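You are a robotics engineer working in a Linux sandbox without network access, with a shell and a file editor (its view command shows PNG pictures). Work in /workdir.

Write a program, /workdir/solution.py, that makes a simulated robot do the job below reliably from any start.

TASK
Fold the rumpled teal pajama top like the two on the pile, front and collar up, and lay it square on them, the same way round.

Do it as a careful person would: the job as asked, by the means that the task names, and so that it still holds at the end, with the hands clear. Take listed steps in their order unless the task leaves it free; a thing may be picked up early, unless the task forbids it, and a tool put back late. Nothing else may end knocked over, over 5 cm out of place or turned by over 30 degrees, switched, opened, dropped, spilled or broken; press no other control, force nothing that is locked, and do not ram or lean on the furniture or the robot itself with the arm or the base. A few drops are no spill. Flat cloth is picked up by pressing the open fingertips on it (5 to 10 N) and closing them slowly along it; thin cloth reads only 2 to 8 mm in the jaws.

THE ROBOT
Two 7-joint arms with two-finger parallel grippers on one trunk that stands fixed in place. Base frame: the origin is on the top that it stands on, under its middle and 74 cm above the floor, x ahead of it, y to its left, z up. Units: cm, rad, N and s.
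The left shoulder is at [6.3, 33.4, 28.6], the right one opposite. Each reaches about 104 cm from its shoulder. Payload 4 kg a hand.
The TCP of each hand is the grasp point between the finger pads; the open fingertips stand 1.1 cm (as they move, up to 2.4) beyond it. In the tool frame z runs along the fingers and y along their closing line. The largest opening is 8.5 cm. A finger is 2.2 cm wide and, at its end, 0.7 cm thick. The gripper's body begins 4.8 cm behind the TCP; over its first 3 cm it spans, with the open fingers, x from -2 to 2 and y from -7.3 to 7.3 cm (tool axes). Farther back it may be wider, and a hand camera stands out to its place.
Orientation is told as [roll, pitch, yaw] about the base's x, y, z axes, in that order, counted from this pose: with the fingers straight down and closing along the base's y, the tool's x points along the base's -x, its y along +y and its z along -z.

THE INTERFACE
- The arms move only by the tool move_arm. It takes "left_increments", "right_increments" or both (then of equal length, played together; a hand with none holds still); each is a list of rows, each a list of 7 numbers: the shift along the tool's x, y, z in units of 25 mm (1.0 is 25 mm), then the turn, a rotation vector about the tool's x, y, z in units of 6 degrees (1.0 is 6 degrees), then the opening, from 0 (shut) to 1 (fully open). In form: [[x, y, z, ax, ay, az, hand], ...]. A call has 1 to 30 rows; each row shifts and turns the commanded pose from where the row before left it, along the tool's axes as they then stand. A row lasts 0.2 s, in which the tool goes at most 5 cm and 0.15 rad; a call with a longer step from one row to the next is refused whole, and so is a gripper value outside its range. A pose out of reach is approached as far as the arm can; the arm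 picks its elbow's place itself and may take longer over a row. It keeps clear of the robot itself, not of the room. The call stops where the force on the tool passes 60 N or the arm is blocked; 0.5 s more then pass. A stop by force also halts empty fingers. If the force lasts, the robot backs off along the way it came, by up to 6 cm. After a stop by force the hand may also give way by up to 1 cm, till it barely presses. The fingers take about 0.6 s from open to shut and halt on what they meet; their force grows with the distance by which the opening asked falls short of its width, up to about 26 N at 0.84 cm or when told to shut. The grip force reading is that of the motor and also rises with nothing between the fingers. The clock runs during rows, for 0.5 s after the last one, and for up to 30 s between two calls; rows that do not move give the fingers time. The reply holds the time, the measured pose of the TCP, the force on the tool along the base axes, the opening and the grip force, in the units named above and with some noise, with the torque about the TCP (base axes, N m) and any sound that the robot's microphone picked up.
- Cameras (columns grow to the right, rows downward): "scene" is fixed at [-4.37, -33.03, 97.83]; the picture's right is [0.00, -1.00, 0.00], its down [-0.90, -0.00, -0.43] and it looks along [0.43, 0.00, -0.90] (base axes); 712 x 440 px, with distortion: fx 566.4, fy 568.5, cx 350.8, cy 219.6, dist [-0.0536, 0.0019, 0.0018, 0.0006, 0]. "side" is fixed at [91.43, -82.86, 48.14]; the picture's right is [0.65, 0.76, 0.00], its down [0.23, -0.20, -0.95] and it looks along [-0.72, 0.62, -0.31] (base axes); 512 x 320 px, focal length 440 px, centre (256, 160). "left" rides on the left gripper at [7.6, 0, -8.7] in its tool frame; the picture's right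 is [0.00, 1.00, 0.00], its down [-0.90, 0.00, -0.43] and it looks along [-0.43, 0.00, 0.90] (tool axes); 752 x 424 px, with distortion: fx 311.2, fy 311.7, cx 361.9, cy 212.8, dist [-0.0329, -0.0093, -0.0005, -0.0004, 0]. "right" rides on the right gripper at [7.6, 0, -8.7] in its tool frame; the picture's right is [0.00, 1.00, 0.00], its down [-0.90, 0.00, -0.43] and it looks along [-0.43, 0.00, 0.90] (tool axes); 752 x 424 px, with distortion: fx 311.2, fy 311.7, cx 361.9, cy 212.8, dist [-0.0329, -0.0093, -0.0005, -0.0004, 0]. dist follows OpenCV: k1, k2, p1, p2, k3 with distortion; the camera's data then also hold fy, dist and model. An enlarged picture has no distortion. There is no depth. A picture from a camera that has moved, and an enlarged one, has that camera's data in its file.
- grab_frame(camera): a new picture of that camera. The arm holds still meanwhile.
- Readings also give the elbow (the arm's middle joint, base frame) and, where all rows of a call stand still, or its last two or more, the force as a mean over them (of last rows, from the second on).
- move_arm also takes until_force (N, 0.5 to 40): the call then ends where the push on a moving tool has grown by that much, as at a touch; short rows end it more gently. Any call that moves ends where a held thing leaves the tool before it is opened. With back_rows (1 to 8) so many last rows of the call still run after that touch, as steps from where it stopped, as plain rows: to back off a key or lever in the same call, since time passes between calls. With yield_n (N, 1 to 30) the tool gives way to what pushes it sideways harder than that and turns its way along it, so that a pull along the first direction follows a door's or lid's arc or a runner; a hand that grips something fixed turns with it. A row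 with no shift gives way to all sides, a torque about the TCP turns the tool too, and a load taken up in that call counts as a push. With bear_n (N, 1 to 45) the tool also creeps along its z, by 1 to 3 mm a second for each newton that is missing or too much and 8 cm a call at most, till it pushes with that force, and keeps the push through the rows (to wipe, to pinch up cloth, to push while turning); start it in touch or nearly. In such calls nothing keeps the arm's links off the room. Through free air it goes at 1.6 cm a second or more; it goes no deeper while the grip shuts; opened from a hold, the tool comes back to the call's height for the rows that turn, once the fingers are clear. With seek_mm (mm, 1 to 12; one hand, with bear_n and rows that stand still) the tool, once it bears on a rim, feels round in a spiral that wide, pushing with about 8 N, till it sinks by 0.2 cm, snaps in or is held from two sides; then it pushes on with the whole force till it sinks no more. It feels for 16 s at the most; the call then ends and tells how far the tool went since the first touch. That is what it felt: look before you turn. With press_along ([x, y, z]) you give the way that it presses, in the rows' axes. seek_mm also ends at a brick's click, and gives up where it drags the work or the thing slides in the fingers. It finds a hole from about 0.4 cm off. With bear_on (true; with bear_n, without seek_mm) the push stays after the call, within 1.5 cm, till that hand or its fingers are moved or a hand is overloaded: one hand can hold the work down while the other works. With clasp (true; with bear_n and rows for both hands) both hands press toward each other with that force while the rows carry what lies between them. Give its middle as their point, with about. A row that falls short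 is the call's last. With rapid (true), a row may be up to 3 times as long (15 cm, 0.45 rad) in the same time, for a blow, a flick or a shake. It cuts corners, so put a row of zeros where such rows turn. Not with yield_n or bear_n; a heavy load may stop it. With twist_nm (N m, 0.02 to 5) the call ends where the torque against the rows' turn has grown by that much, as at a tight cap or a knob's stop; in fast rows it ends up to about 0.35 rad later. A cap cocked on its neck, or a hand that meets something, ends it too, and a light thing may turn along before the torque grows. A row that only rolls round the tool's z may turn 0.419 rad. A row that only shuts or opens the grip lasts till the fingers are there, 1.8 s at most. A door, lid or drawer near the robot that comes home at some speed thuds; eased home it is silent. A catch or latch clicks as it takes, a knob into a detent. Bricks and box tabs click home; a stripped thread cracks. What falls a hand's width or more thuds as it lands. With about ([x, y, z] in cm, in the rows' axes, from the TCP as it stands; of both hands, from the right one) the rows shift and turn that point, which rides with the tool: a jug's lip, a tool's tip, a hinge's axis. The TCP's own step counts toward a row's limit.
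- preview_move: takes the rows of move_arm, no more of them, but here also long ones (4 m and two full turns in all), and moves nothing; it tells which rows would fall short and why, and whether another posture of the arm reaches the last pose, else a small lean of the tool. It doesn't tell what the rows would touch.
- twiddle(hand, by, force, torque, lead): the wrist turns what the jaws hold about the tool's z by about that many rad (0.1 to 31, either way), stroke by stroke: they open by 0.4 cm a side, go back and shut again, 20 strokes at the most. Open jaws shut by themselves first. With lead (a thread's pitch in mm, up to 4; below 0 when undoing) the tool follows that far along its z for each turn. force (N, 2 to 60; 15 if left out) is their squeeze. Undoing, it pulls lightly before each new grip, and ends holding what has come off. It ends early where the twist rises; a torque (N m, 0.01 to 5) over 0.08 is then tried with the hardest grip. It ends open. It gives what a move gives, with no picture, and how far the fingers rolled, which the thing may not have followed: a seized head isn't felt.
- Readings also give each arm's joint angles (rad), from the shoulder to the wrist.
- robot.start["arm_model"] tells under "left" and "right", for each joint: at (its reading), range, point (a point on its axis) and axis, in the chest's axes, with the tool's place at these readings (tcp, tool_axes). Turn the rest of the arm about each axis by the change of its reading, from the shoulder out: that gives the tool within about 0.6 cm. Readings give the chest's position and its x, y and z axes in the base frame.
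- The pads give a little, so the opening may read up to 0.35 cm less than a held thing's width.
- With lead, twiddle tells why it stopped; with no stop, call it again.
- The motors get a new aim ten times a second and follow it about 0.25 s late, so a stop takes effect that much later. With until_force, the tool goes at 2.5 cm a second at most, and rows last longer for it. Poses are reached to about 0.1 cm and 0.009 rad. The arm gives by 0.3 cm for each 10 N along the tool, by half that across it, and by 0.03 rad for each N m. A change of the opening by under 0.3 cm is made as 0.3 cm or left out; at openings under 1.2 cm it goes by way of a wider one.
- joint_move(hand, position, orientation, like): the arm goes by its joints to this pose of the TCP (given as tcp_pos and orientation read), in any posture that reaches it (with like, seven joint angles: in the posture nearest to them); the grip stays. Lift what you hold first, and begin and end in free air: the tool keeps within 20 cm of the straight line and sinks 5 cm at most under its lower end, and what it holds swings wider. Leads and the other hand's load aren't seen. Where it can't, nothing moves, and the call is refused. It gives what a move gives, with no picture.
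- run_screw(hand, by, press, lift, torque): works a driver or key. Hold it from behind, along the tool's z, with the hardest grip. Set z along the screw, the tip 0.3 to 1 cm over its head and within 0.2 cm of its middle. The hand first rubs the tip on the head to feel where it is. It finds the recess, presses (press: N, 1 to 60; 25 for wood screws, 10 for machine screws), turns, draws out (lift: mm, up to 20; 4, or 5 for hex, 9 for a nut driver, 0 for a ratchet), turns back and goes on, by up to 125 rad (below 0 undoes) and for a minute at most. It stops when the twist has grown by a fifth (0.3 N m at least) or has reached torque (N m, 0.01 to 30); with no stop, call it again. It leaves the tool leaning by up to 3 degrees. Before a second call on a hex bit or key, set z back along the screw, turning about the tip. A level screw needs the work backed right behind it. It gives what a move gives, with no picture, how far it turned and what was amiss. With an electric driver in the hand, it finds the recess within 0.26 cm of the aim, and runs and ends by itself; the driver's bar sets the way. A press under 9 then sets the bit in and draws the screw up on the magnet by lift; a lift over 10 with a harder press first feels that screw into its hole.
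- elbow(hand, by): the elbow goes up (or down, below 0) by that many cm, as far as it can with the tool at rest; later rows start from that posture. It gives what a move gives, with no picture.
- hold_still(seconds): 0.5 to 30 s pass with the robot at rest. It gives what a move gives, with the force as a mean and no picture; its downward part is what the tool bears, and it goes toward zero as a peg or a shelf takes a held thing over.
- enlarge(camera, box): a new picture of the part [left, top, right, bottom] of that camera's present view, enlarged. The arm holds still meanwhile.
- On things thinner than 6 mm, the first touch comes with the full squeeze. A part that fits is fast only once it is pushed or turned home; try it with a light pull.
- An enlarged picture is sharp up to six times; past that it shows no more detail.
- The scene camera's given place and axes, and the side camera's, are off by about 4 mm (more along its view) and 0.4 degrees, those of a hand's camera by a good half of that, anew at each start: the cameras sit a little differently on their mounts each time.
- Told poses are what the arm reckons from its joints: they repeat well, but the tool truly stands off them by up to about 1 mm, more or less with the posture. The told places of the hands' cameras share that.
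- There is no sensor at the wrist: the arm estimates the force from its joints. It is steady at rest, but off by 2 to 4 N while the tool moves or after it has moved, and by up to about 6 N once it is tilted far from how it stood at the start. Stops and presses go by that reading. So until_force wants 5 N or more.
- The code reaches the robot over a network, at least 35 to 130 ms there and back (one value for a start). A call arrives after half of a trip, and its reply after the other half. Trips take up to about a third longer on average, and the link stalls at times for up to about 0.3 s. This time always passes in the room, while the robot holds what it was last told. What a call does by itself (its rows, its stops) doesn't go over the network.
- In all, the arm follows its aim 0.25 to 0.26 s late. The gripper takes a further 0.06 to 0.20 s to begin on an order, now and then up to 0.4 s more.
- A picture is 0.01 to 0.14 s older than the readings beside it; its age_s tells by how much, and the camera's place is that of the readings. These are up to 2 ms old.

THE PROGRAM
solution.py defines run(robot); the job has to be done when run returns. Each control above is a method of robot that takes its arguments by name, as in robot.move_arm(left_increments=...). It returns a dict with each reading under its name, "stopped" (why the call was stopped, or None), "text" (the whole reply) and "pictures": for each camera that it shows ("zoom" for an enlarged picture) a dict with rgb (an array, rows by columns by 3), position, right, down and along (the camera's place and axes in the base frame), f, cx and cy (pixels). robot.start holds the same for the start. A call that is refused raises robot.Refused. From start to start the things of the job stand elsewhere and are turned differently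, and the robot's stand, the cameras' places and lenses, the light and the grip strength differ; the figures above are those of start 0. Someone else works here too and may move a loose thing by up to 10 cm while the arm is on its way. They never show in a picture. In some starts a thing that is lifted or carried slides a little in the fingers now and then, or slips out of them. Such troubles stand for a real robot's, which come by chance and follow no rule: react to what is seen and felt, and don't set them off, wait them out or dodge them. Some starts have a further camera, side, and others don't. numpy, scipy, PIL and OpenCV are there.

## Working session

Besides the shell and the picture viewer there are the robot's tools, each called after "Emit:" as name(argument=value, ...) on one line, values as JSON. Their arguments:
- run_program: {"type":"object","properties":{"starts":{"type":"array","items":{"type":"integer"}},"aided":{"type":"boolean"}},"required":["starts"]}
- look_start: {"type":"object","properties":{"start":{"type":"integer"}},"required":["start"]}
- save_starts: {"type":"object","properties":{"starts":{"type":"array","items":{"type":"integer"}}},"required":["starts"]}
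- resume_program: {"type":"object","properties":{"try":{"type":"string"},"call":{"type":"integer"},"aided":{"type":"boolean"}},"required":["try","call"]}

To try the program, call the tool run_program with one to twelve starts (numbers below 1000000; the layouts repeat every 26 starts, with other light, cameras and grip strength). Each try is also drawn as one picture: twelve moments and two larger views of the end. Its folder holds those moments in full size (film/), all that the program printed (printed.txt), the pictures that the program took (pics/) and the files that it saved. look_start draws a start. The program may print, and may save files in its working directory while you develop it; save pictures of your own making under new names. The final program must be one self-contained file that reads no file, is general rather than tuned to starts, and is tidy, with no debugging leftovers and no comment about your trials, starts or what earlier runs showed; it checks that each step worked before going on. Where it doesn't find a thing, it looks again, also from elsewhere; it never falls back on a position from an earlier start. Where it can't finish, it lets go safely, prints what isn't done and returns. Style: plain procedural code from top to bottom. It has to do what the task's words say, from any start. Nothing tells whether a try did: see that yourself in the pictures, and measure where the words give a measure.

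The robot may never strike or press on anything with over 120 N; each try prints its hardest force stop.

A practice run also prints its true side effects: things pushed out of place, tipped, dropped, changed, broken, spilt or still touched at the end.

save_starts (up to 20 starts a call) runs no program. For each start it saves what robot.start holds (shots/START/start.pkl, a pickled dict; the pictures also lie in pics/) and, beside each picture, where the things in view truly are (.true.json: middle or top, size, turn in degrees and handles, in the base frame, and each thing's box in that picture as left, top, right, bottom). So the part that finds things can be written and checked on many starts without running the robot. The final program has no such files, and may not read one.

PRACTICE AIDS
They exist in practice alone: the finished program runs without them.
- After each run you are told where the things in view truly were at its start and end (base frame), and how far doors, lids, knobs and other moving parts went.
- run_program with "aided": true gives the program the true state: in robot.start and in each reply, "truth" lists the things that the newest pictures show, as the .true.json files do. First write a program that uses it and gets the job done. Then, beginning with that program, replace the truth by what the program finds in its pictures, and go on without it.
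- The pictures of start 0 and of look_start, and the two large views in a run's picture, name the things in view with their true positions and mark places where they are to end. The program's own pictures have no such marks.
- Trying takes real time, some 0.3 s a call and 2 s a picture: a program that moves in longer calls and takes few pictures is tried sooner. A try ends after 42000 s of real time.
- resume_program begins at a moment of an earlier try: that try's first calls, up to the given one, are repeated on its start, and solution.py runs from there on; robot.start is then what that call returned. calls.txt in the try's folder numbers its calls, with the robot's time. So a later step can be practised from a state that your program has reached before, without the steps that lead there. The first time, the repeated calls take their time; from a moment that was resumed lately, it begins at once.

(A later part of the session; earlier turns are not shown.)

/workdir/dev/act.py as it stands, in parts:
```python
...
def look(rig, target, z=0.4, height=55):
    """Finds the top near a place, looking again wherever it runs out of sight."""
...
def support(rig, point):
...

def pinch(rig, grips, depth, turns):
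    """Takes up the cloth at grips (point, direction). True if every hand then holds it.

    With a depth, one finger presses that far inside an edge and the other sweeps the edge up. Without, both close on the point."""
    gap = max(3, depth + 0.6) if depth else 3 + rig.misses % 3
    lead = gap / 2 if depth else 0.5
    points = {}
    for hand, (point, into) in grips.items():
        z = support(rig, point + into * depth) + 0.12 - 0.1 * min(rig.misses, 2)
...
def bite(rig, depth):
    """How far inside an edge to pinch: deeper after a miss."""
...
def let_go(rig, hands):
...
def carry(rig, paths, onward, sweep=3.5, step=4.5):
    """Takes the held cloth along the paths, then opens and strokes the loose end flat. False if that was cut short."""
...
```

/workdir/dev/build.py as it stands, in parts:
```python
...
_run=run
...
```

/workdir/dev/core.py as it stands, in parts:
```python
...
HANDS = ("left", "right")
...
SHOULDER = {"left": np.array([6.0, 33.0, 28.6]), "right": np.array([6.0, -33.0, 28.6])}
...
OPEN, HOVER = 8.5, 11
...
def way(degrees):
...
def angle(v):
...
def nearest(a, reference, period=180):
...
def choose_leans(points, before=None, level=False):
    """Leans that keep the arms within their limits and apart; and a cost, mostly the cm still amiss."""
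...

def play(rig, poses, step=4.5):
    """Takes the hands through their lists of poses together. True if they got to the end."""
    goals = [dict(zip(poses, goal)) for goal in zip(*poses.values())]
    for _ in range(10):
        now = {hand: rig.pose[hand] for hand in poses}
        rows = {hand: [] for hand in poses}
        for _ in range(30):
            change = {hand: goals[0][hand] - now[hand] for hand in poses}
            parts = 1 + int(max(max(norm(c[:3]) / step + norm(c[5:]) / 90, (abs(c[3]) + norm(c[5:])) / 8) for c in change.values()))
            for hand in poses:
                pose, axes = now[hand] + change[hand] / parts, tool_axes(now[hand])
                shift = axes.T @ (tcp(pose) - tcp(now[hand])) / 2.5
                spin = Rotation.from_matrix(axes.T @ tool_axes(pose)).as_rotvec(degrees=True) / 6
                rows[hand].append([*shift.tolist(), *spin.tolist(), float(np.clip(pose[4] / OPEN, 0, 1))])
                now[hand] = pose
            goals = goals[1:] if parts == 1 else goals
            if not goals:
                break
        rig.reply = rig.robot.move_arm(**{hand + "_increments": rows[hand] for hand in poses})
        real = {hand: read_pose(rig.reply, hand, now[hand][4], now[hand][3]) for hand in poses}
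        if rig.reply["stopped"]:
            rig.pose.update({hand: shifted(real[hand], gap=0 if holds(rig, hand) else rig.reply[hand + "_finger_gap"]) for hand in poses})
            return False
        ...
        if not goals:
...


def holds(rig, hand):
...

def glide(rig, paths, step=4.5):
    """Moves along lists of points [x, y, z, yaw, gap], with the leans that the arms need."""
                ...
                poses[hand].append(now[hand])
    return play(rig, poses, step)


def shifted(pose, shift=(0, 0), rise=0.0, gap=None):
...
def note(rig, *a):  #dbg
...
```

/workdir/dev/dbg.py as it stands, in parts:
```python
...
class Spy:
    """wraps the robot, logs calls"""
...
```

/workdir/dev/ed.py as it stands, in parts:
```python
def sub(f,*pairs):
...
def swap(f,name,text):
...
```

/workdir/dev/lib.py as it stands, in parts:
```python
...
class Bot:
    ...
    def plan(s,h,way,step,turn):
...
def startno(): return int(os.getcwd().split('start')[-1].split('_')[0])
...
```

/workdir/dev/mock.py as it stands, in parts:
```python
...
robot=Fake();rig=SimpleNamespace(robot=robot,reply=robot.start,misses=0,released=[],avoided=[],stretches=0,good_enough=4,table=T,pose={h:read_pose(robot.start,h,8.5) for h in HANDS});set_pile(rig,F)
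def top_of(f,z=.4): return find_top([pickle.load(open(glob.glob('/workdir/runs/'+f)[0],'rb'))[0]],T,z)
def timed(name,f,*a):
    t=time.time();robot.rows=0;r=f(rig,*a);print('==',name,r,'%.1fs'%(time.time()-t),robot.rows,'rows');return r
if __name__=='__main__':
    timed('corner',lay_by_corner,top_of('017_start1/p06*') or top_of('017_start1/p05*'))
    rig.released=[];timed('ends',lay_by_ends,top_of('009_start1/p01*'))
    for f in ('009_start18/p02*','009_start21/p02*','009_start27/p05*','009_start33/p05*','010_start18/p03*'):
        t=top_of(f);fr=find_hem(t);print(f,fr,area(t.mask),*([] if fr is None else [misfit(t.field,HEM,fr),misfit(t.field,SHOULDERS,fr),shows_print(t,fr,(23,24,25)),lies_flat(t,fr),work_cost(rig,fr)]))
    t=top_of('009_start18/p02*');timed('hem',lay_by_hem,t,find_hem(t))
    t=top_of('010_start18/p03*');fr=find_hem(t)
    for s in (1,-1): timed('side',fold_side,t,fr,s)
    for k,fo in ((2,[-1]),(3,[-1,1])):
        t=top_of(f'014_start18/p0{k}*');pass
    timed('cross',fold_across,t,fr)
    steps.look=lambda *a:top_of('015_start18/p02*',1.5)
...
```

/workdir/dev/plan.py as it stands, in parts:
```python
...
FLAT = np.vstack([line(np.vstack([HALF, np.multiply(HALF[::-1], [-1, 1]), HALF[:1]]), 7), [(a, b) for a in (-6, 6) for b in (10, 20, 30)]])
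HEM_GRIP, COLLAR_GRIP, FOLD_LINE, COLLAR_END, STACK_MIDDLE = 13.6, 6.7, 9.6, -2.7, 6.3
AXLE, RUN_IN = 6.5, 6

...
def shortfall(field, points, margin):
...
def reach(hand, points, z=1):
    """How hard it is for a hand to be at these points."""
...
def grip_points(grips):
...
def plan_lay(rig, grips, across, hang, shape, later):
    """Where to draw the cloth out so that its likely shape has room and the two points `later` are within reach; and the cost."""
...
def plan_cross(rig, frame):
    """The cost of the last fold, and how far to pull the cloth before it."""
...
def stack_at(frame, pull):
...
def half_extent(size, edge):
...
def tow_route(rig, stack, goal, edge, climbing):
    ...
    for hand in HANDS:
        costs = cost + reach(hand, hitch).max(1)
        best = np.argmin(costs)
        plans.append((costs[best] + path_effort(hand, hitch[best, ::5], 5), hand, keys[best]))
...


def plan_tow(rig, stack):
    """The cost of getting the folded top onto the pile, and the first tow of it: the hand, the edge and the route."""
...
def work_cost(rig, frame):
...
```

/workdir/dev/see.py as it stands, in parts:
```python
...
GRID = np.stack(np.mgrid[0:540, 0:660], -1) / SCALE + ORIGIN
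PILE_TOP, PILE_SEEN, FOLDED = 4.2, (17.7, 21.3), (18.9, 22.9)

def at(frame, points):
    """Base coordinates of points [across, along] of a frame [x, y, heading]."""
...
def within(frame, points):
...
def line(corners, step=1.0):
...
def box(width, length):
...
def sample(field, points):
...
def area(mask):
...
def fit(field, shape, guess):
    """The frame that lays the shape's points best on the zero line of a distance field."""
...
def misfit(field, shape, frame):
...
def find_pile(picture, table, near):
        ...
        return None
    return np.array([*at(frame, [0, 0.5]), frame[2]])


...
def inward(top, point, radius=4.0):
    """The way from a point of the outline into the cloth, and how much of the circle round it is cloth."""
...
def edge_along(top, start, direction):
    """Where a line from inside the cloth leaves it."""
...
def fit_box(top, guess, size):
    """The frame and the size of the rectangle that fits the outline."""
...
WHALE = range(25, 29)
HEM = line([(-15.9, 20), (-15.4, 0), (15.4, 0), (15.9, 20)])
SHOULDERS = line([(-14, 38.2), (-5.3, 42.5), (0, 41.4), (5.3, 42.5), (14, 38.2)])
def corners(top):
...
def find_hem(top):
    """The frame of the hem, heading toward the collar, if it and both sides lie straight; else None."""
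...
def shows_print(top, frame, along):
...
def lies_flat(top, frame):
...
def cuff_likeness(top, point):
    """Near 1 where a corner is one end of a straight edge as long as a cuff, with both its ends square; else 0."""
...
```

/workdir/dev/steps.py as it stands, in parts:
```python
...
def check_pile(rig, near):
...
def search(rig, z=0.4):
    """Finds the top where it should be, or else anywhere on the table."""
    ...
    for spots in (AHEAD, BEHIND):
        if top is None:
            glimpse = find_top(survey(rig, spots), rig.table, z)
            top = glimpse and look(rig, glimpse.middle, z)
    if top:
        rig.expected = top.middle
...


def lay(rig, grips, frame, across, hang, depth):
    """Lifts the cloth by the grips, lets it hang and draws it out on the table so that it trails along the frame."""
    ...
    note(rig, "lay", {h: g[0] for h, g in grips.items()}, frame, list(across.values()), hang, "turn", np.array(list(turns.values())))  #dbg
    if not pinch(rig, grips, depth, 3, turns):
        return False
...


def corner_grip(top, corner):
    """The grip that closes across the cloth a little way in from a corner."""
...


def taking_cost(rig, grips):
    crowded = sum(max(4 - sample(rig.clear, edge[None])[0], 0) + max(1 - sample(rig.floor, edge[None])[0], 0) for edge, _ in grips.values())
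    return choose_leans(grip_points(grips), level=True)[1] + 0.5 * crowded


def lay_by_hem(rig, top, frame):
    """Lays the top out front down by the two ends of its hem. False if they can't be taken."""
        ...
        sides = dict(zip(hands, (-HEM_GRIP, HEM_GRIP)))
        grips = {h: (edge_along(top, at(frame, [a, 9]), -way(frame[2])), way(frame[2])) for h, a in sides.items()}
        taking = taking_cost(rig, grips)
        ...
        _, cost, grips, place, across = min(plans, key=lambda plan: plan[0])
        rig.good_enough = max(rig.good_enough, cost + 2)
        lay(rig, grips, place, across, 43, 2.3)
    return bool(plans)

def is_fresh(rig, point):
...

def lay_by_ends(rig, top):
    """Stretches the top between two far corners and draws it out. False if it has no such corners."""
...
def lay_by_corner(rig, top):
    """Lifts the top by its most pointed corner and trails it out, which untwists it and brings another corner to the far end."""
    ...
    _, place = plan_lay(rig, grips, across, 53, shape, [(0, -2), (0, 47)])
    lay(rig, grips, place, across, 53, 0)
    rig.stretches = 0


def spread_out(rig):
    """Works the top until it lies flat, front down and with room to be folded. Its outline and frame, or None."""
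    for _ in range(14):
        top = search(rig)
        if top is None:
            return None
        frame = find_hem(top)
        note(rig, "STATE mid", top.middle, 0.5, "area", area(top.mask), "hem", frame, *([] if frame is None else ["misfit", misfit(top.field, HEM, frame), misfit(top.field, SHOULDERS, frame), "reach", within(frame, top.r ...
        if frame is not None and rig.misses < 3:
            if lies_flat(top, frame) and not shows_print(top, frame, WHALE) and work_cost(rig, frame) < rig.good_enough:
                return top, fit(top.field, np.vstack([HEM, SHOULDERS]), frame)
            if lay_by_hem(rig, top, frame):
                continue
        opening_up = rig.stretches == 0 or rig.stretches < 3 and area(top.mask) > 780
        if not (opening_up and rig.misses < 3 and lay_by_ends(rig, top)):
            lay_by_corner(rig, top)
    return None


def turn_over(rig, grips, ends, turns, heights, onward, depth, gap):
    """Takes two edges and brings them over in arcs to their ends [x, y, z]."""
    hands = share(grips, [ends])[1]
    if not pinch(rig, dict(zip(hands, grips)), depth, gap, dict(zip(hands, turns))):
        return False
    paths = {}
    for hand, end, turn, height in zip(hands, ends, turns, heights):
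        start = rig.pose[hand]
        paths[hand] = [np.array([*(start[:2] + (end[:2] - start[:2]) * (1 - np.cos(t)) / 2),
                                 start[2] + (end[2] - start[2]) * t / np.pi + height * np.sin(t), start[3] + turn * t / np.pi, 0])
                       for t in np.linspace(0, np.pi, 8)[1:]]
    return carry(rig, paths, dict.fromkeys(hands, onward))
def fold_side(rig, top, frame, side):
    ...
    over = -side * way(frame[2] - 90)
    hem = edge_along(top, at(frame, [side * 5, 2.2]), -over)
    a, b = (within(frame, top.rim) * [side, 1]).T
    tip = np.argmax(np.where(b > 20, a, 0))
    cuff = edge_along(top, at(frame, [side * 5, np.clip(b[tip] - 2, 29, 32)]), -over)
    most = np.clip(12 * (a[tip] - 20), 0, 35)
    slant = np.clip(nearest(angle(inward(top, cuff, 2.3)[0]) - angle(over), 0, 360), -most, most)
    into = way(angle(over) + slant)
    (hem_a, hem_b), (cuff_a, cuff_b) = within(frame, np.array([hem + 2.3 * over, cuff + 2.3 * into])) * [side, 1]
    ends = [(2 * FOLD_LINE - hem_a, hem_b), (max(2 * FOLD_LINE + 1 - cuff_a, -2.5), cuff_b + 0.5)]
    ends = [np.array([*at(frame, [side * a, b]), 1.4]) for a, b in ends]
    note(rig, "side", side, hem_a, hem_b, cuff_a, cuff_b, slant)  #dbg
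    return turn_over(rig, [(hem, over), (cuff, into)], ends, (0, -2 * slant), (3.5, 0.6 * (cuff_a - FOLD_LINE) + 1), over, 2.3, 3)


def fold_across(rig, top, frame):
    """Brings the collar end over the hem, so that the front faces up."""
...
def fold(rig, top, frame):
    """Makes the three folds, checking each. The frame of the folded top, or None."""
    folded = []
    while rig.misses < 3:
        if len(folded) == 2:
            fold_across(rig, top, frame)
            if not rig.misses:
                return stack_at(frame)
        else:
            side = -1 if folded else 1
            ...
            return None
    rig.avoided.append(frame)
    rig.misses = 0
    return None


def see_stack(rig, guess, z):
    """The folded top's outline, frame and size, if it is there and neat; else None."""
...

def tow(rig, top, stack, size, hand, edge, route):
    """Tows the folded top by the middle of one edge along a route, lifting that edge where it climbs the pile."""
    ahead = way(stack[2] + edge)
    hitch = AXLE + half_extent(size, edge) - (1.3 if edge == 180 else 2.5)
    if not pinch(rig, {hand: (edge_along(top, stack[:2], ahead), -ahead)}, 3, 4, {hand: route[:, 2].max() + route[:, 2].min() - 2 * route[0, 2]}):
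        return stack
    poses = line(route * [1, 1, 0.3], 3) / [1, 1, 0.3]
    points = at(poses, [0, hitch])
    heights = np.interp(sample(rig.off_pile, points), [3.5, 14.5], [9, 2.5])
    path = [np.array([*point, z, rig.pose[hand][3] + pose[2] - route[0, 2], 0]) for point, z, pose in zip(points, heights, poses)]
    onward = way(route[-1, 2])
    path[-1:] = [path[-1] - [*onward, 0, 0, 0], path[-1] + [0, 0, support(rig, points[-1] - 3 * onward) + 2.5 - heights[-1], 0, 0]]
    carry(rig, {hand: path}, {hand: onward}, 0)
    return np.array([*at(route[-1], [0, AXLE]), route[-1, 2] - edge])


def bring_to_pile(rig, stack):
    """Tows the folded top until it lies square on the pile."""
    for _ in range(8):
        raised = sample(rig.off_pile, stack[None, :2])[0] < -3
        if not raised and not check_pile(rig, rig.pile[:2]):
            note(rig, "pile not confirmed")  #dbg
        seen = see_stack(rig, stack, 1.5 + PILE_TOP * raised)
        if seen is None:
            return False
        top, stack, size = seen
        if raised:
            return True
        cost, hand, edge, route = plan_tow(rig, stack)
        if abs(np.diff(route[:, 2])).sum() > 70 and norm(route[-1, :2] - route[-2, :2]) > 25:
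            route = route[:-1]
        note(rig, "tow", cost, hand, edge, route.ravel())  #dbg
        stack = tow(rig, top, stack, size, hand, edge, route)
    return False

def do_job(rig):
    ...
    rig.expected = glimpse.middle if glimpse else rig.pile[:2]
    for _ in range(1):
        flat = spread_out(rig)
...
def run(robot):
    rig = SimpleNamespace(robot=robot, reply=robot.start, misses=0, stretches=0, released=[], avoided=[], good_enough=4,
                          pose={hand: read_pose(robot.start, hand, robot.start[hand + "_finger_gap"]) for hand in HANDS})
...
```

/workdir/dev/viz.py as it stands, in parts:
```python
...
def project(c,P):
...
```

View /tmp/a.jpg

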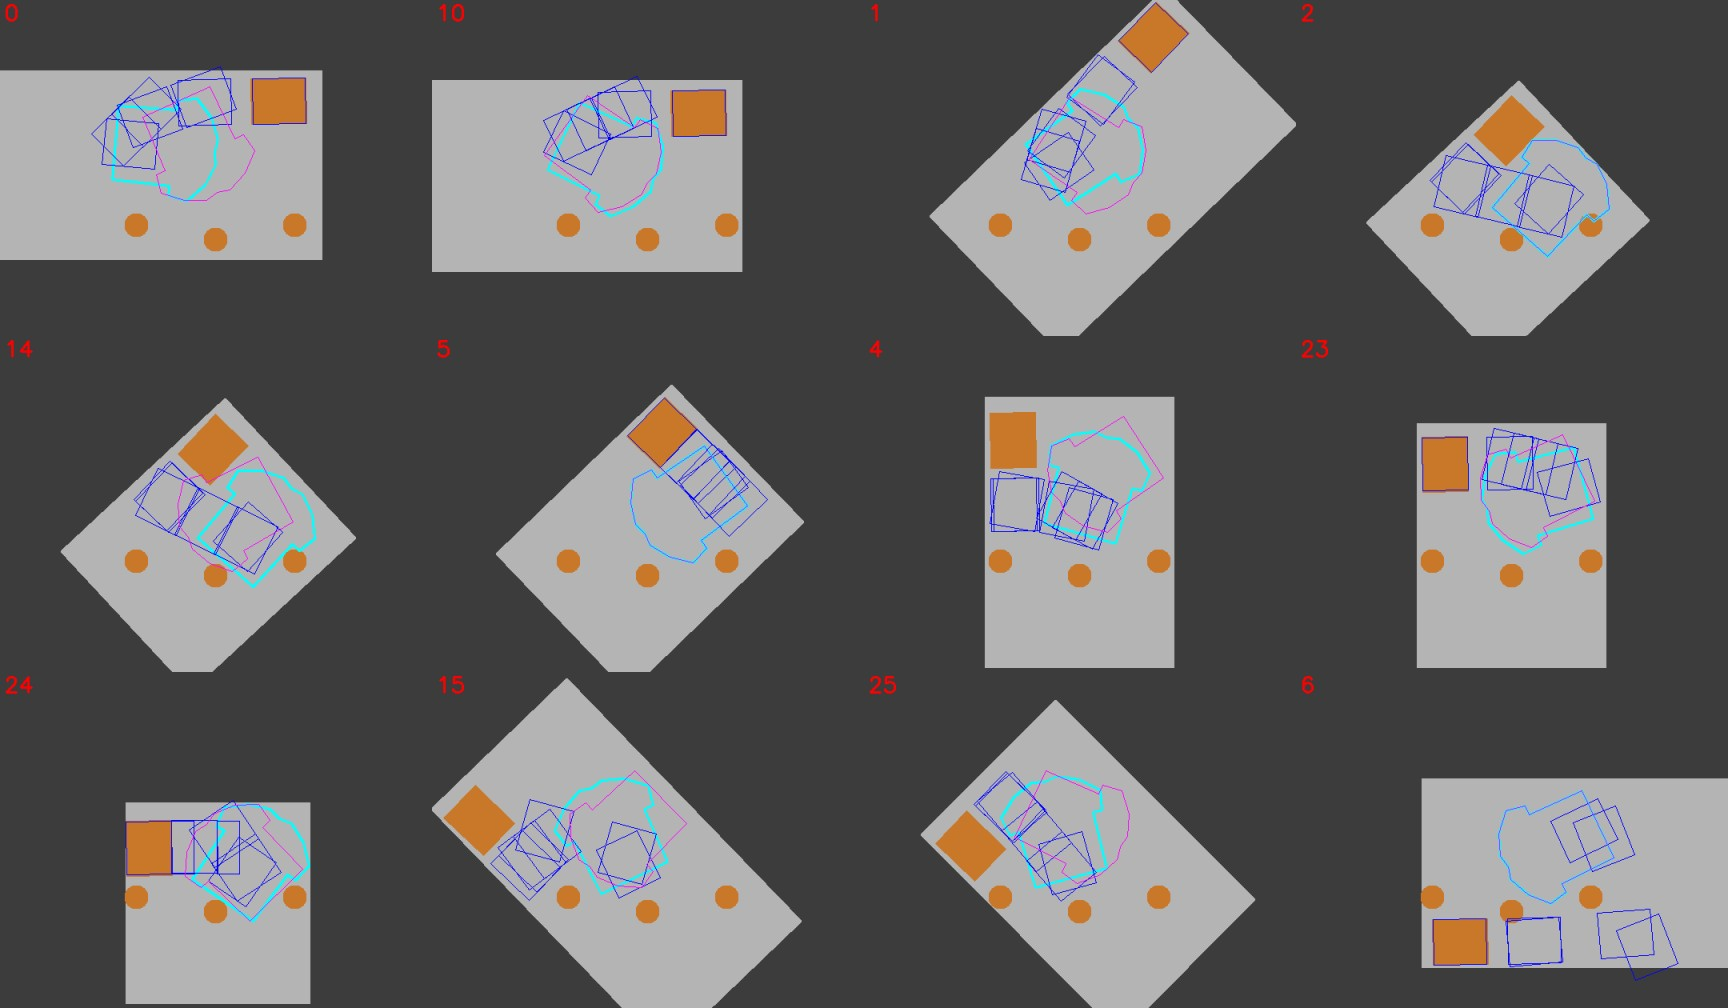

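```bash
cd /workdir/dev; cat > /tmp/e.py <<'E'
from ed import *
sub('plan.py',('''        costs = cost + reach(hand, hitch).max(1)
''','''        round_the_back = abs(np.diff(angle(hitch - SHOULDER[hand][:2]))).max(1) > 180
        costs = cost + reach(hand, hitch).max(1) + 20 * round_the_back
'''))
sub('steps.py',('pinch(rig, grips, depth, 3, turns)','pinch(rig, grips, depth, turns)'),
('''        rig.good_enough = max(rig.good_enough, cost + 2)
        lay(rig, grips, place, across, 43, 2.3)
''','''        rig.good_enough = max(rig.good_enough, cost + 2) + 1
        lay(rig, grips, place, across, 43, bite(rig, 2.3))
'''),
('''edge_along(top, at(frame, [a, 9]), -way(frame[2]))''','''grip_edge(rig, top, at(frame, [a, 9]), -way(frame[2]))'''),
('''def taking_cost(rig, grips):
    crowded = sum(max(4 - sample(rig.clear, edge[None])[0], 0) + max(1 - sample(rig.floor, edge[None])[0], 0) for edge, _ in grips.values())
    return choose_leans(grip_points(grips), level=True)[1] + 0.5 * crowded
''','''def grip_edge(rig, top, start, direction):
    """Where a line from inside the cloth leaves it, or else where the fingers run out of room."""
    points = line([start, edge_along(top, start, direction)], 0.1)
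    free = points[sample(rig.finger_room, points) > 0]
    return free[-1] if len(free) else points[-1]


def taking_cost(rig, grips):
    crowded = shortfall(rig.finger_room, np.array([point for point, _ in grips.values()]), 1.5)
    return choose_leans(grip_points(grips), level=True)[1] + 0.7 * crowded
'''))
swap('steps.py','corner_grip','''def corner_grip(rig, top, corner):
    """The grip that closes across the cloth a little way in from a corner, where the fingers have room."""
    into = inward(top, corner)[0]
    points = corner + np.outer(np.arange(2.2, 6, 0.5), into)
    return points[np.argmax(sample(rig.finger_room, points) > 1.2)], way(angle(into) + 90)
''')
swap('steps.py','lay_by_ends','''def far_corners(rig, top):
    return [(p, q) for p, q in combinations(corners(top), 2) if norm(p - q) > 40 and (is_fresh(rig, p) or is_fresh(rig, q))]


def sleeve_ends(top, frame):
    return [[top.rim[np.argmax(within(frame, top.rim) @ [side, 0.7])] for side in (1, -1)]]


def lay_by_ends(rig, top, pairs):
    """Stretches the top between the best of the pairs of corners and draws it out. False if none can be taken."""
    options = []
    for pair in pairs:
        for hands in (HANDS, HANDS[::-1]):
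            grips = {hand: corner_grip(rig, top, p) for hand, p in zip(hands, pair)}
            taking = taking_cost(rig, grips)
            if taking < 5:
                options.append((taking - norm(pair[0] - pair[1]) + sum(15 * inward(top, p)[1] - 3 * cuff_likeness(top, p) for p in pair), grips))
    if not options:
        return False
    grips = min(options, key=lambda option: option[0])[1]
    half = min(norm(grips["left"][0] - grips["right"][0]) + 2.5, 44.5) / 2
    shape = np.vstack([line(box(44, 4), 8), line(box(30, 32), 8) + [0, 17], [(0, 12), (0, 22)]])
    sides = [{"left": -s * half, "right": s * half} for s in (1, -1)]
    plans = [(*plan_lay(rig, grips, across, 41, shape, [(-HEM_GRIP, 33), (HEM_GRIP, 33)]), across) for across in sides]
    _, place, across = min(plans, key=lambda plan: plan[0])
    lay(rig, grips, place, across, 41, 0)
    return True
''')
s=open('steps.py').read().replace('corner_grip(top, corner)','corner_grip(rig, top, corner)').replace('''    lay(rig, grips, place, across, 53, 0)
    rig.stretches = 0
''','''    lay(rig, grips, place, across, 53, 0)
''');open('steps.py','w').write(s)
swap('steps.py','spread_out','''def spread_out(rig):
    """Works the top until it lies flat, front down and with room to be folded. Its outline and frame, or None."""
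    hem_lays = stretches = 0
    while True:
        top = search(rig)
        if top is None:
            return None
        frame = find_hem(top)
        note(rig, "STATE mid", top.middle, 0.5, "area", area(top.mask), "hem", frame, *([] if frame is None else ["misfit", misfit(top.field, HEM, frame), misfit(top.field, SHOULDERS, frame), "reach", within(frame, top.rim)[:, 0].min(), within(frame, top.rim)[:, 0].max(), "print", shows_print(top, frame, WHALE), "work", work_cost(rig, frame)]))  #dbg
        if frame is not None and lies_flat(top, frame) and not shows_print(top, frame, WHALE) and work_cost(rig, frame) < rig.good_enough:
            return top, fit(top.field, np.vstack([HEM, SHOULDERS]), frame)
        if rig.lifts_left <= 0:
            return None
        rig.lifts_left -= 1
        opening_up = stretches == 0 or stretches < 3 and area(top.mask) > 780
        if frame is not None and rig.misses < 2 and hem_lays < 3 and lay_by_hem(rig, top, frame):
            hem_lays += 1
        elif frame is not None and rig.misses < 4 and stretches < 5 and lay_by_ends(rig, top, sleeve_ends(top, frame)):
            hem_lays, stretches = 0, stretches + (not rig.misses)
        elif opening_up and rig.misses < 3 and lay_by_ends(rig, top, far_corners(rig, top)):
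            hem_lays, stretches = 0, stretches + (not rig.misses)
        else:
            lay_by_corner(rig, top)
            hem_lays = stretches = 0
''')
sub('steps.py',
('heights, onward, depth, gap):','heights, onward, depth, pull=0):'),
('"""Takes two edges and brings them over in arcs to their ends [x, y, z]."""','"""Takes two edges, draws them back by `pull` and brings them over in arcs to their ends [x, y, z]."""'),
('dict(zip(hands, grips)), depth, gap, dict','dict(zip(hands, grips)), depth, dict'),
('''        start = rig.pose[hand]
        paths[hand] = [np.array''','''        start = shifted(rig.pose[hand], -pull * onward, min(pull, 1.5))
        paths[hand] = [shifted(rig.pose[hand], -onward, 1)[:5], start[:5]] if pull else []
        paths[hand] += [np.array'''),
('''                                 start[2] + (end[2]''','''                                  start[2] + (end[2]'''),
('''                       for t in np.linspace(0, np.pi, 8)[1:]]''','''                        for t in np.linspace(0, np.pi, 8)[1:]]'''),
('hem = edge_along(top, at(frame, [side * 5, 2.2]), -over)','depth = bite(rig, 2.3)\n    hem = grip_edge(rig, top, at(frame, [side * 12, 2.2]), -over)'),
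('cuff = edge_along(top, at(frame, [side * 5, np.clip(b[tip] - 2, 29, 32)]), -over)','cuff = grip_edge(rig, top, at(frame, [side * 12, np.clip(b[tip] - 2, 29.5, 32)]), -over)'),
('most = np.clip(12 * (a[tip] - 20), 0, 35)','most = np.clip(12 * (side * within(frame, cuff)[0] - 19.5), 0, 35)'),
('[hem + 2.3 * over, cuff + 2.3 * into]','[hem + depth * over, cuff + depth * into]'),
('''    ends = [(2 * FOLD_LINE - hem_a, hem_b), (max(2 * FOLD_LINE + 1 - cuff_a, -2.5), cuff_b + 0.5)]
    ends = [np.array([*at(frame, [side * a, b]), 1.4]) for a, b in ends]
''','''    ends = [(2 * FOLD_LINE - hem_a, hem_b, 1.4), (max(2 * FOLD_LINE + 1 - cuff_a, -2), cuff_b + 0.5, 2)]
    ends = [np.array([*at(frame, [side * a, b]), z]) for a, b, z in ends]
'''),
('over, 2.3, 3)','over, depth)'))
swap('steps.py','fold_across','''def fold_across(rig, top, frame, pull):
    """Brings the collar end over the hem, so that the front faces up."""
    back, depth = -way(frame[2]), bite(rig, 3.4)
    edges = [grip_edge(rig, top, at(frame, [a, 35]), -back) for a in (-COLLAR_GRIP, COLLAR_GRIP)]
    ends = [np.array([*at(frame, [a, 2 * CROSS_LINE + pull + depth - b]), 1.8]) for a, b in within(frame, np.array(edges))]
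    return turn_over(rig, [(edge, back) for edge in edges], ends, (0, 0), (14.5, 14.5), back, depth, pull)
''')
sub('plan.py',('FOLD_LINE, COLLAR_END, STACK_MIDDLE = 13.6, 6.7, 9.6, -2.7, 6.3','FOLD_LINE, CROSS_LINE, STACK_MIDDLE = 13.6, 6.7, 9.6, 18, 6.3'))
sub('steps.py',('''    folded = []
    while rig.misses < 3:
        if len(folded) == 2:
            fold_across(rig, top, frame)
            if not rig.misses:
                return stack_at(frame)
''','''    folded, rig.misses = [], 0
    while rig.misses < 3:
        if len(folded) == 2:
            pull = plan_cross(rig, frame)[1]
            note(rig, "cross", pull)  #dbg
            fold_across(rig, top, frame, pull)
            if not rig.misses:
                return stack_at(frame, pull)
'''),
('''    rig.avoided.append(frame)
    rig.misses = 0
''','''    rig.avoided.append(frame)
    rig.misses = rig.good_enough = 0
'''),
('''        if top is None:
            return None
        edges = [side''','''        if top is None:
            return None
        rig.expected = top.middle
        edges = [side'''))
swap('steps.py','see_stack','''def see_stack(rig, guess):
    """The folded top's outline, frame and size, if it is there and neat; else None."""
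    z = 1.2 + support(rig, guess[:2])
    top = look(rig, guess[:2], z, 45)
    if top is None:
        return None
    rig.expected = top.middle
    shape = line(box(1, 1), 0.05)
    fits = [fit_box(top, [*top.middle, guess[2] + turn], FOLDED) for turn in (0, -25, 25)]
    frame, size = min(fits, key=lambda found: misfit(top.field, shape * found[1], found[0]))
    frame[:2], size[1] = at(frame, [0, NECK_RISE / 2]), size[1] + NECK_RISE
    sticking_out = (abs(within(frame, top.rim)) - size / 2).max()
    note(rig, "STACK mid", top.middle, z, frame, size, "out", sticking_out, "on pile", within(rig.pile, frame[:2]), nearest(frame[2] - rig.pile[2], 0, 360), rig.robot.pile)  #dbg
    neat = np.all(abs(size - FOLDED) < 2.3) and sticking_out < 1.4 and shows_print(top, frame, range(-6, -1))
    return (top, frame, size) if neat else None
''')
sub('see.py',('PILE_TOP, PILE_SEEN, FOLDED = 4.2, (17.7, 21.3), (18.9, 22.9)','PILE_TOP, PILE_SEEN, FOLDED, NECK_RISE = 4.2, (17.7, 21.3), (18.9, 22.9), 1.0'),('at(frame, [0, 0.5]), frame[2]','at(frame, [0, NECK_RISE / 2]), frame[2]'))
swap('steps.py','tow','''def tow(rig, top, stack, size, hand, edge, route):
    """Tows the folded top by the middle of one edge along a route, holding that edge high where it climbs the pile. Its likely frame."""
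    ahead, depth = way(stack[2] + edge), bite(rig, 3.2)
    hitch = AXLE + half_extent(size, edge) - depth + (1.7 if edge == 180 else 0.5)
    if not pinch(rig, {hand: (edge_along(top, stack[:2] + 5 * ahead, ahead), -ahead)}, depth, {hand: route[:, 2].max() + route[:, 2].min() - 2 * route[0, 2]}):
        return stack
    yaw = rig.pose[hand][3] - route[0, 2]
    poses = line(route * [1, 1, 0.3], 3) / [1, 1, 0.3]
    points = at(poses, [0, hitch])
    heights = np.interp(sample(rig.off_pile, points), [3.5, 14.5], [9, 2.5])
    ground, onward = support(rig, at(route[-1], [0, AXLE])), way(route[-1, 2])
    lowering = [(0, 2.5)]
    if ground:
        lowering = [(0.055 * (CLIMB - 1) ** 2, CLIMB), (1, 5), (0, 2.5)]
        left = norm(points - points[-1], axis=1)
        heights = np.maximum(heights, np.interp(left, [8, 22, 30], [ground + CLIMB, 9, 0]))[left > lowering[0][0] + 1]
    path = [np.array([*point, z, yaw + pose[2], 0]) for point, z, pose in zip(points, heights, poses)]
    path += [np.array([*(points[-1] - short * onward), ground + z, yaw + route[-1, 2], 0]) for short, z in lowering]
    carry(rig, {hand: path}, {hand: onward}, 0)
    heading = rig.pose[hand][3] - yaw
    return np.array([*(rig.pose[hand][:2] - (hitch - AXLE + 1) * way(heading)), heading - edge])
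''')
sub('plan.py',('AXLE, RUN_IN = 6.5, 6','AXLE, RUN_IN, CLIMB = 6.5, 6, 9'))
swap('act.py','carry','''def carry(rig, paths, onward, sweep=3.5):
    """Takes the held cloth along the paths, then opens and strokes the loose end flat. False if that was cut short."""
    release = ((0.3, 0, 1.5), (1, 0, 2.5), (1 + sweep / 2, 0, 2.5), (1 + sweep, 0.2, 2.5), (1 + 1.3 * sweep, 4, 2.5), (1 + 1.3 * sweep, HOVER, 2.5))
    ends = {h: [paths[h][-1] + [*(onward[h] * s), rise, 0, gap] for s, rise, gap in release] for h in paths}
    if glide(rig, {h: list(paths[h]) + ends[h] for h in paths}):
        return True
    note(rig, "CUT SHORT", [holds(rig, h) for h in paths])  #dbg
    if any(holds(rig, hand) for hand in paths):
        goals = {h: paths[h][-1] if rig.pose[h][2] > 20 else rig.pose[h] for h in paths}
        glide(rig, {h: [np.array([*goal[:2], 3 + support(rig, goal[:2]), goal[3], 0])] for h, goal in goals.items()})
    let_go(rig, paths)
    return False
''')
swap('steps.py','bring_to_pile','''def bring_to_pile(rig, stack):
    """Tows the folded top until it lies square on the pile."""
    for _ in range(8):
        if sample(rig.off_pile, at(stack, line(box(*FOLDED), 3))).min() > -1 and not check_pile(rig, rig.pile[:2]):
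            note(rig, "pile not confirmed")  #dbg
        seen = see_stack(rig, stack)
        if seen is None:
            return False
        top, stack, size = seen
        if norm(stack[:2] - rig.pile[:2]) < 5:
            return True
        cost, hand, edge, route = plan_tow(rig, stack)
        if abs(np.diff(route[:, 2])).sum() > 70 and norm(route[-1, :2] - route[-2, :2]) > 25 and support(rig, route[-1, :2]):
            route = route[:-1]
        note(rig, "tow", cost, hand, edge, route.ravel())  #dbg
        stack = tow(rig, top, stack, size, hand, edge, route)
    return False
''')
sub('steps.py',('for _ in range(1):','for _ in range(4):'),('misses=0, stretches=0, released','misses=0, lifts_left=LIFTS, released'),('#---\n','#---\nLIFTS = 36\n\n\n'))
sub('core.py',('def glide(rig, paths, step=4.5):','def glide(rig, paths):'),('return play(rig, poses, step)','return play(rig, poses)'),('def play(rig, poses, step=4.5):','def play(rig, poses):'),('norm(c[:3]) / step','norm(c[:3]) / 4.5'))
E
PYTHONPATH=. python3 /tmp/e.py; python3 - <<'E'
s=open('mock.py').read()
s=s[:s.index("if __name__")]+'''if __name__=='__main__':
    timed('corner',lay_by_corner,top_of('017_start1/p06*') or top_of('017_start1/p05*'))
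    rig.released=[];t=top_of('009_start1/p01*');timed('ends',lay_by_ends,t,far_corners(rig,t))
    t=top_of('009_start18/p02*');timed('hem',lay_by_hem,t,find_hem(t));timed('sleeves',lay_by_ends,t,sleeve_ends(t,find_hem(t)))
    t=top_of('010_start18/p03*');fr=find_hem(t)
    for s in (1,-1): timed('side',fold_side,t,fr,s)
    for p in (0,8): timed('cross',fold_across,t,fr,p);print(within(fr,rig.pose['left'][:2]))
    steps.look=lambda *a:top_of('015_start18/p02*',1.5)
    t,S,size=see_stack(rig,stack_at(fr,0));c,h,e,route=plan_tow(rig,S);timed('tow',tow,t,S,size,h,e,route);print(F,within(F,rig.pose[h][:2]))
    robot.grab_frame=lambda camera:{'pictures':{camera:None}};timed('snap',snap,np.array([-14,-7.]));print(rig.pose)
'''
open('mock.py','w').write(s)
E
OMP_NUM_THREADS=1 python3 mock.py | cut -c1-200
```

```text
>> lay {'right': array([ 61.2, -58.8])} [  58.2   -3.2 -120. ] [0] 53 turn [4.]
== corner None 0.8s 55 rows
>> lay {'left': array([ 26.2, -12.3]), 'right': array([ 66.8, -23.9])} [  61.2  -30.8 -171.5] [22.25, -22.25] 41 turn [-82.3 -51.9]
== ends True 1.7s 55 rows
>> hem option ('right', 'left') -1 0.0 1.94 [ 22.2  14.8 -50. ]
>> lay {'right': array([ 57.6, -26.5]), 'left': array([66.9, -0.9])} [ 22.2  14.8 -50. ] [13.872, -13.872] 43 turn [-29.6 -29.6]
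== hem True 5.3s 48 rows
>> lay {'left': array([39.7, 18.5]), 'right': array([ 24.3, -24.6])} [  61.2  -30.8 -171.5] [22.25, -22.25] 41 turn [-2.3 57.9]
== sleeves True 1.3s 53 rows
>> side 1 13.6 2.2 21.36 30.03 -13.25
== side True 0.1s 25 rows
>> side -1 13.5 2.2 17.92 29.16 -8.4
== side True 0.1s 22 rows
== cross True 0.1s 29 rows
[-6.7 -6.3]
== cross True 0.1s 32 rows
[-6.7  1.7]
>> STACK mid [31.6 -7.7] 1.2 [ 31.   -7.3 152.1] [19.1 21.3] out 0.47 on pile [-20.   54.7] 16.08 None
== tow [ 84.2 -30.9 136. ] 0.0s 67 rows
[ 84.2 -30.9 136. ] [ -0.  -10.1]
== snap None 0.0s 2 rows
{'left': array([ 30.4,  62.1,  32. , 230. ,   2.5,   9.6,  11.5]), 'right': array([-11.2, -10.6,  42.4, 307.6,   8.5,  -8.8,  11.5])}
```

```bash
cd /workdir/dev; cat > extra.py <<'E'
LIFTS=13
def run(robot):
    global CLIMB
    CLIMB=(8,11)[startno()%2]
    spy=Spy(robot);_run(spy)
    if 'side' in robot.start['pictures'] and spy.pile:
        import viz
        u,v=viz.project({k:np.array(x) if isinstance(x,list) else x for k,x in robot.start['pictures']['side'].items()},np.array(spy.pile['centre']))
        try: cv2.imwrite('side.jpg',robot.enlarge(camera='side',box=[int(np.clip(u-85,0,340)),int(np.clip(v-55,0,209)),int(np.clip(u+85,170,511)),int(np.clip(v+55,110,319))])['pictures']['zoom']['rgb'][...,::-1])
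        except Exception as e: print(e)
E
python3 build.py dev extra.py
```

```text
1178 lines
```

Emit:
run_program(starts=[54,71,57,76,58,52,55,59,68,64,69,75], aided=true)

```text
start 54: the program ran to its end; ended at 719 s after 229 calls; force stops 0; side effects: none; picture: runs/023_start54/film.png
truly, at the start (base frame, cm): teal pajama top middle [29.5, -18.0, 2.2], its own corners (two of the hem, then the upper outer ends) [[34.8, -19.8, 0.3], [28.8, -18.2, 0.2], [31.4, -11.3, 0.1], [24.8, -29.4, 0.2]], the middle of its top edge [23.8, -17.4, 0.2], 22% lying open; folded pajama top middle [45.3, 1.0, 3.1], turned 46.0 degrees; folded pajama top middle [44.7, 1.4, 1.0], turned 44.0 degrees
truly, at the end (base frame, cm): teal pajama top middle [17.6, 6.5, 1.4], its own corners (two of the hem, then the upper outer ends) [[18.8, 14.3, 2.4], [27.0, 22.9, 0.3], [22.3, 26.3, 0.1], [8.9, -16.8, 1.9]], the middle of its top edge [15.0, 3.5, 0.5], 41% lying open
Not done: the top could not be spread out, so it is not folded

start 71: the program ran to its end; ended at 663 s after 212 calls; force stops 0; side effects: pajama top is still touched; picture: runs/023_start71/film.png
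truly, at the start (base frame, cm): teal pajama top middle [34.6, -14.2, 2.2], its own corners (two of the hem, then the upper outer ends) [[39.8, -16.3, 0.3], [33.9, -14.3, 0.2], [36.9, -7.6, 0.1], [29.3, -25.3, 0.2]], the middle of its top edge [28.9, -13.3, 0.2], 22% lying open; folded pajama top middle [52.4, 1.0, 3.1], turned 46.0 degrees; folded pajama top middle [51.8, 1.4, 1.0], turned 44.0 degrees
truly, at the end (base frame, cm): teal pajama top middle [24.4, 2.2, 1.7], its own corners (two of the hem, then the upper outer ends) [[4.9, 0.1, 1.7], [7.6, 3.5, 1.3], [33.2, 8.6, 0.1], [26.7, -6.0, 0.1]], the middle of its top edge [40.9, 1.3, 4.4], 32% lying open
Not done: the top could not be spread out, so it is not folded

start 57: the program ran to its end; ended at 524 s after 205 calls; force stops 0; side effects: pajama top is still touched; picture: runs/023_start57/film.png
truly, at the start (base frame, cm): teal pajama top middle [38.1, -29.4, 2.2], its own corners (two of the hem, then the upper outer ends) [[42.5, -32.8, 0.3], [37.4, -29.3, 0.2], [42.0, -23.6, 0.1], [30.0, -38.7, 0.2]], the middle of its top edge [32.8, -27.0, 0.2], 22% lying open; folded pajama top middle [59.5, -6.1, 3.1], turned 46.0 degrees; folded pajama top middle [58.8, -5.7, 1.0], turned 44.0 degrees
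truly, at the end (base frame, cm): teal pajama top middle [19.1, -18.4, 1.7], its own corners (two of the hem, then the upper outer ends) [[42.3, -6.7, 0.6], [27.7, -13.4, 3.7], [1.8, -23.8, 6.0], [25.4, -8.3, 0.1]], the middle of its top edge [5.9, -22.6, 0.7], 30% lying open
Not done: the top could not be spread out, so it is not folded

start 76: the program ran to its end; ended at 503 s after 178 calls; force stops 0; side effects: pajama top is still touched; picture: runs/023_start76/film.png
truly, at the start (base frame, cm): teal pajama top middle [23.6, -2.2, 2.2], its own corners (two of the hem, then the upper outer ends) [[28.6, 0.3, 0.3], [23.2, -2.8, 0.2], [20.1, 3.9, 0.1], [28.4, -13.5, 0.2]], the middle of its top edge [19.1, -5.8, 0.2], 22% lying open; folded pajama top middle [26.4, 27.7, 3.1], turned 91.0 degrees; folded pajama top middle [25.6, 27.6, 1.0], turned 89.0 degrees
truly, at the end (base frame, cm): teal pajama top middle [18.8, -0.8, 1.6], its own corners (two of the hem, then the upper outer ends) [[-1.6, 7.0, 2.1], [9.7, 0.9, 0.9], [43.1, -4.2, 0.4], [13.7, 10.8, 0.2]], the middle of its top edge [31.4, -6.8, 0.2], 33% lying open
Not done: the top could not be spread out, so it is not folded

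start 58: the program ran to its end; ended at 529 s after 165 calls; force stops 0; side effects: none; picture: runs/023_start58/film.png
truly, at the start (base frame, cm): teal pajama top middle [20.0, 16.0, 2.2], its own corners (two of the hem, then the upper outer ends) [[16.4, 20.2, 0.3], [20.6, 15.7, 0.2], [14.8, 11.2, 0.1], [29.9, 23.2, 0.2]], the middle of its top edge [24.5, 12.5, 0.2], 22% lying open
truly, at the end (base frame, cm): teal pajama top middle [-12.8, 24.1, 5.7], its own corners (two of the hem, then the upper outer ends) [[-11.2, 18.9, 5.0], [-14.8, 19.2, 6.0], [-13.2, 20.7, 6.1], [-3.5, 24.2, 3.7]], the middle of its top edge [-13.5, 11.0, 4.9], 31% lying open; folded pajama top middle [-12.7, 21.4, 3.1], turned -179.0 degrees
The top lies folded on the pile.

start 52: the program ran to its end; ended at 444 s after 147 calls; force stops 0; side effects: none; picture: runs/023_start52/film.png
truly, at the start (base frame, cm): teal pajama top middle [30.4, -25.7, 2.2], its own corners (two of the hem, then the upper outer ends) [[31.8, -31.1, 0.3], [29.9, -25.2, 0.2], [37.1, -23.6, 0.1], [18.3, -28.0, 0.2]], the middle of its top edge [27.8, -20.6, 0.2], 22% lying open; folded pajama top middle [57.7, -26.4, 3.1], turned 1.0 degrees; folded pajama top middle [57.6, -25.6, 1.0], turned -1.0 degrees
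truly, at the end (base frame, cm): teal pajama top middle [57.3, -28.2, 5.5], its own corners (two of the hem, then the upper outer ends) [[55.3, -22.8, 4.9], [61.0, -22.1, 4.9], [62.3, -27.4, 5.0], [54.0, -23.1, 5.0]], the middle of its top edge [57.2, -15.3, 4.3], 29% lying open; folded pajama top middle [57.7, -26.5, 3.1], turned 1.0 degrees; folded pajama top middle [57.6, -25.6, 1.0], turned -1.0 degrees
The top lies folded on the pile.

start 55: the program ran to its end; ended at 365 s after 132 calls; force stops 0; side effects: none; picture: runs/023_start55/film.png
truly, at the start (base frame, cm): teal pajama top middle [53.3, -49.8, 2.2], its own corners (two of the hem, then the upper outer ends) [[58.3, -52.1, 0.3], [52.6, -49.9, 0.2], [55.8, -43.3, 0.1], [47.5, -60.7, 0.2]], the middle of its top edge [47.6, -48.7, 0.2], 22% lying open
truly, at the end (base frame, cm): teal pajama top middle [82.9, -35.9, 5.7], its own corners (two of the hem, then the upper outer ends) [[77.2, -31.7, 5.3], [80.6, -29.8, 4.9], [84.0, -36.4, 5.4], [81.5, -35.8, 5.3]], the middle of its top edge [74.7, -24.4, 4.3], 30% lying open; folded pajama top middle [80.7, -34.4, 3.1], turned 46.0 degrees; folded pajama top middle [80.0, -34.0, 1.0], turned 44.0 degrees
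The top lies folded on the pile.

start 59: the program ran to its end; ended at 744 s after 213 calls; force stops 0; side effects: none; picture: runs/023_start59/film.png
truly, at the start (base frame, cm): teal pajama top middle [54.0, -53.5, 2.2], its own corners (two of the hem, then the upper outer ends) [[58.4, -56.9, 0.3], [53.3, -53.4, 0.2], [58.0, -47.8, 0.1], [45.8, -62.8, 0.2]], the middle of its top edge [48.8, -51.1, 0.2], 22% lying open
truly, at the end (base frame, cm): teal pajama top middle [44.8, 0.6, 1.2], its own corners (two of the hem, then the upper outer ends) [[30.9, 23.4, 0.2], [28.6, -3.5, 0.2], [64.0, -11.0, 0.5], [42.6, -7.4, 1.9]], the middle of its top edge [53.9, -13.1, 0.2], 41% lying open
Not done: the top could not be spread out, so it is not folded

start 68: the program ran to its end; ended at 438 s after 152 calls; force stops 0; side effects: none; picture: runs/023_start68/film.png
truly, at the start (base frame, cm): teal pajama top middle [23.0, -14.1, 2.2], its own corners (two of the hem, then the upper outer ends) [[27.1, -17.9, 0.3], [22.3, -14.0, 0.2], [27.4, -8.7, 0.1], [14.1, -22.7, 0.2]], the middle of its top edge [17.9, -11.3, 0.2], 22% lying open; folded pajama top middle [52.7, -21.4, 3.1], turned 1.0 degrees; folded pajama top middle [52.6, -20.6, 1.0], turned -1.0 degrees
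truly, at the end (base frame, cm): teal pajama top middle [52.1, -24.2, 5.7], its own corners (two of the hem, then the upper outer ends) [[48.5, -18.5, 5.1], [53.4, -18.6, 5.7], [57.4, -23.7, 4.9], [45.1, -22.3, 5.0]], the middle of its top edge [53.9, -11.7, 4.3], 28% lying open; folded pajama top middle [52.7, -21.4, 3.1], turned 1.0 degrees; folded pajama top middle [52.6, -20.6, 1.0], turned -1.0 degrees
The top lies folded on the pile.

start 64: the program ran to its end; ended at 531 s after 173 calls; force stops 0; side effects: none; picture: runs/023_start64/film.png
truly, at the start (base frame, cm): teal pajama top middle [56.0, 1.4, 2.2], its own corners (two of the hem, then the upper outer ends) [[61.5, 1.5, 0.3], [55.3, 1.0, 0.2], [55.5, 8.4, 0.1], [55.3, -10.9, 0.2]], the middle of its top edge [50.3, 0.1, 0.2], 22% lying open; folded pajama top middle [56.4, 27.7, 3.1], turned 91.0 degrees; folded pajama top middle [55.6, 27.6, 1.0], turned 89.0 degrees
truly, at the end (base frame, cm): teal pajama top middle [58.1, 27.6, 5.4], its own corners (two of the hem, then the upper outer ends) [[51.7, 24.8, 5.2], [51.6, 32.1, 5.2], [53.1, 30.4, 4.8], [58.7, 18.5, 4.9]], the middle of its top edge [45.4, 27.3, 4.3], 29% lying open; folded pajama top middle [56.4, 27.7, 3.1], turned 91.0 degrees; folded pajama top middle [55.6, 27.6, 1.0], turned 89.0 degrees
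The top lies folded on the pile.

start 69: the program ran to its end; ended at 755 s after 224 calls; force stops 0; side effects: none; picture: runs/023_start69/film.png
truly, at the start (base frame, cm): teal pajama top middle [54.6, 45.9, 2.2], its own corners (two of the hem, then the upper outer ends) [[57.3, 50.8, 0.3], [54.6, 45.2, 0.2], [48.3, 49.0, 0.1], [65.0, 39.2, 0.2]], the middle of its top edge [53.0, 40.4, 0.2], 22% lying open; folded pajama top middle [45.0, 70.1, 3.1], turned 136.0 degrees; folded pajama top middle [44.6, 69.4, 1.0], turned 134.0 degrees
truly, at the end (base frame, cm): teal pajama top middle [40.4, 13.5, 0.7], its own corners (two of the hem, then the upper outer ends) [[63.9, -3.4, 0.8], [36.7, 6.3, 0.4], [39.9, 35.9, 1.2], [29.8, -6.6, 0.2]], the middle of its top edge [24.7, 19.1, 0.2], 65% lying open
Not done: the top could not be spread out, so it is not folded

start 75: the program ran to its end; ended at 814 s after 243 calls; force stops 0; side effects: none; picture: runs/023_start75/film.png
truly, at the start (base frame, cm): teal pajama top middle [43.5, 2.9, 2.2], its own corners (two of the hem, then the upper outer ends) [[47.9, 6.3, 0.3], [43.2, 2.2, 0.2], [38.9, 8.1, 0.1], [50.5, -7.3, 0.2]], the middle of its top edge [39.9, -1.6, 0.2], 22% lying open; folded pajama top middle [46.4, 27.7, 3.1], turned 91.0 degrees; folded pajama top middle [45.6, 27.6, 1.0], turned 89.0 degrees
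truly, at the end (base frame, cm): teal pajama top middle [44.8, -2.4, 1.0], its own corners (two of the hem, then the upper outer ends) [[25.5, 19.6, 1.0], [32.6, -8.5, 1.2], [59.4, -13.9, 1.2], [40.7, -6.8, 0.1]], the middle of its top edge [55.5, -12.5, 3.0], 38% lying open
Not done: the top could not be spread out, so it is not folded
```

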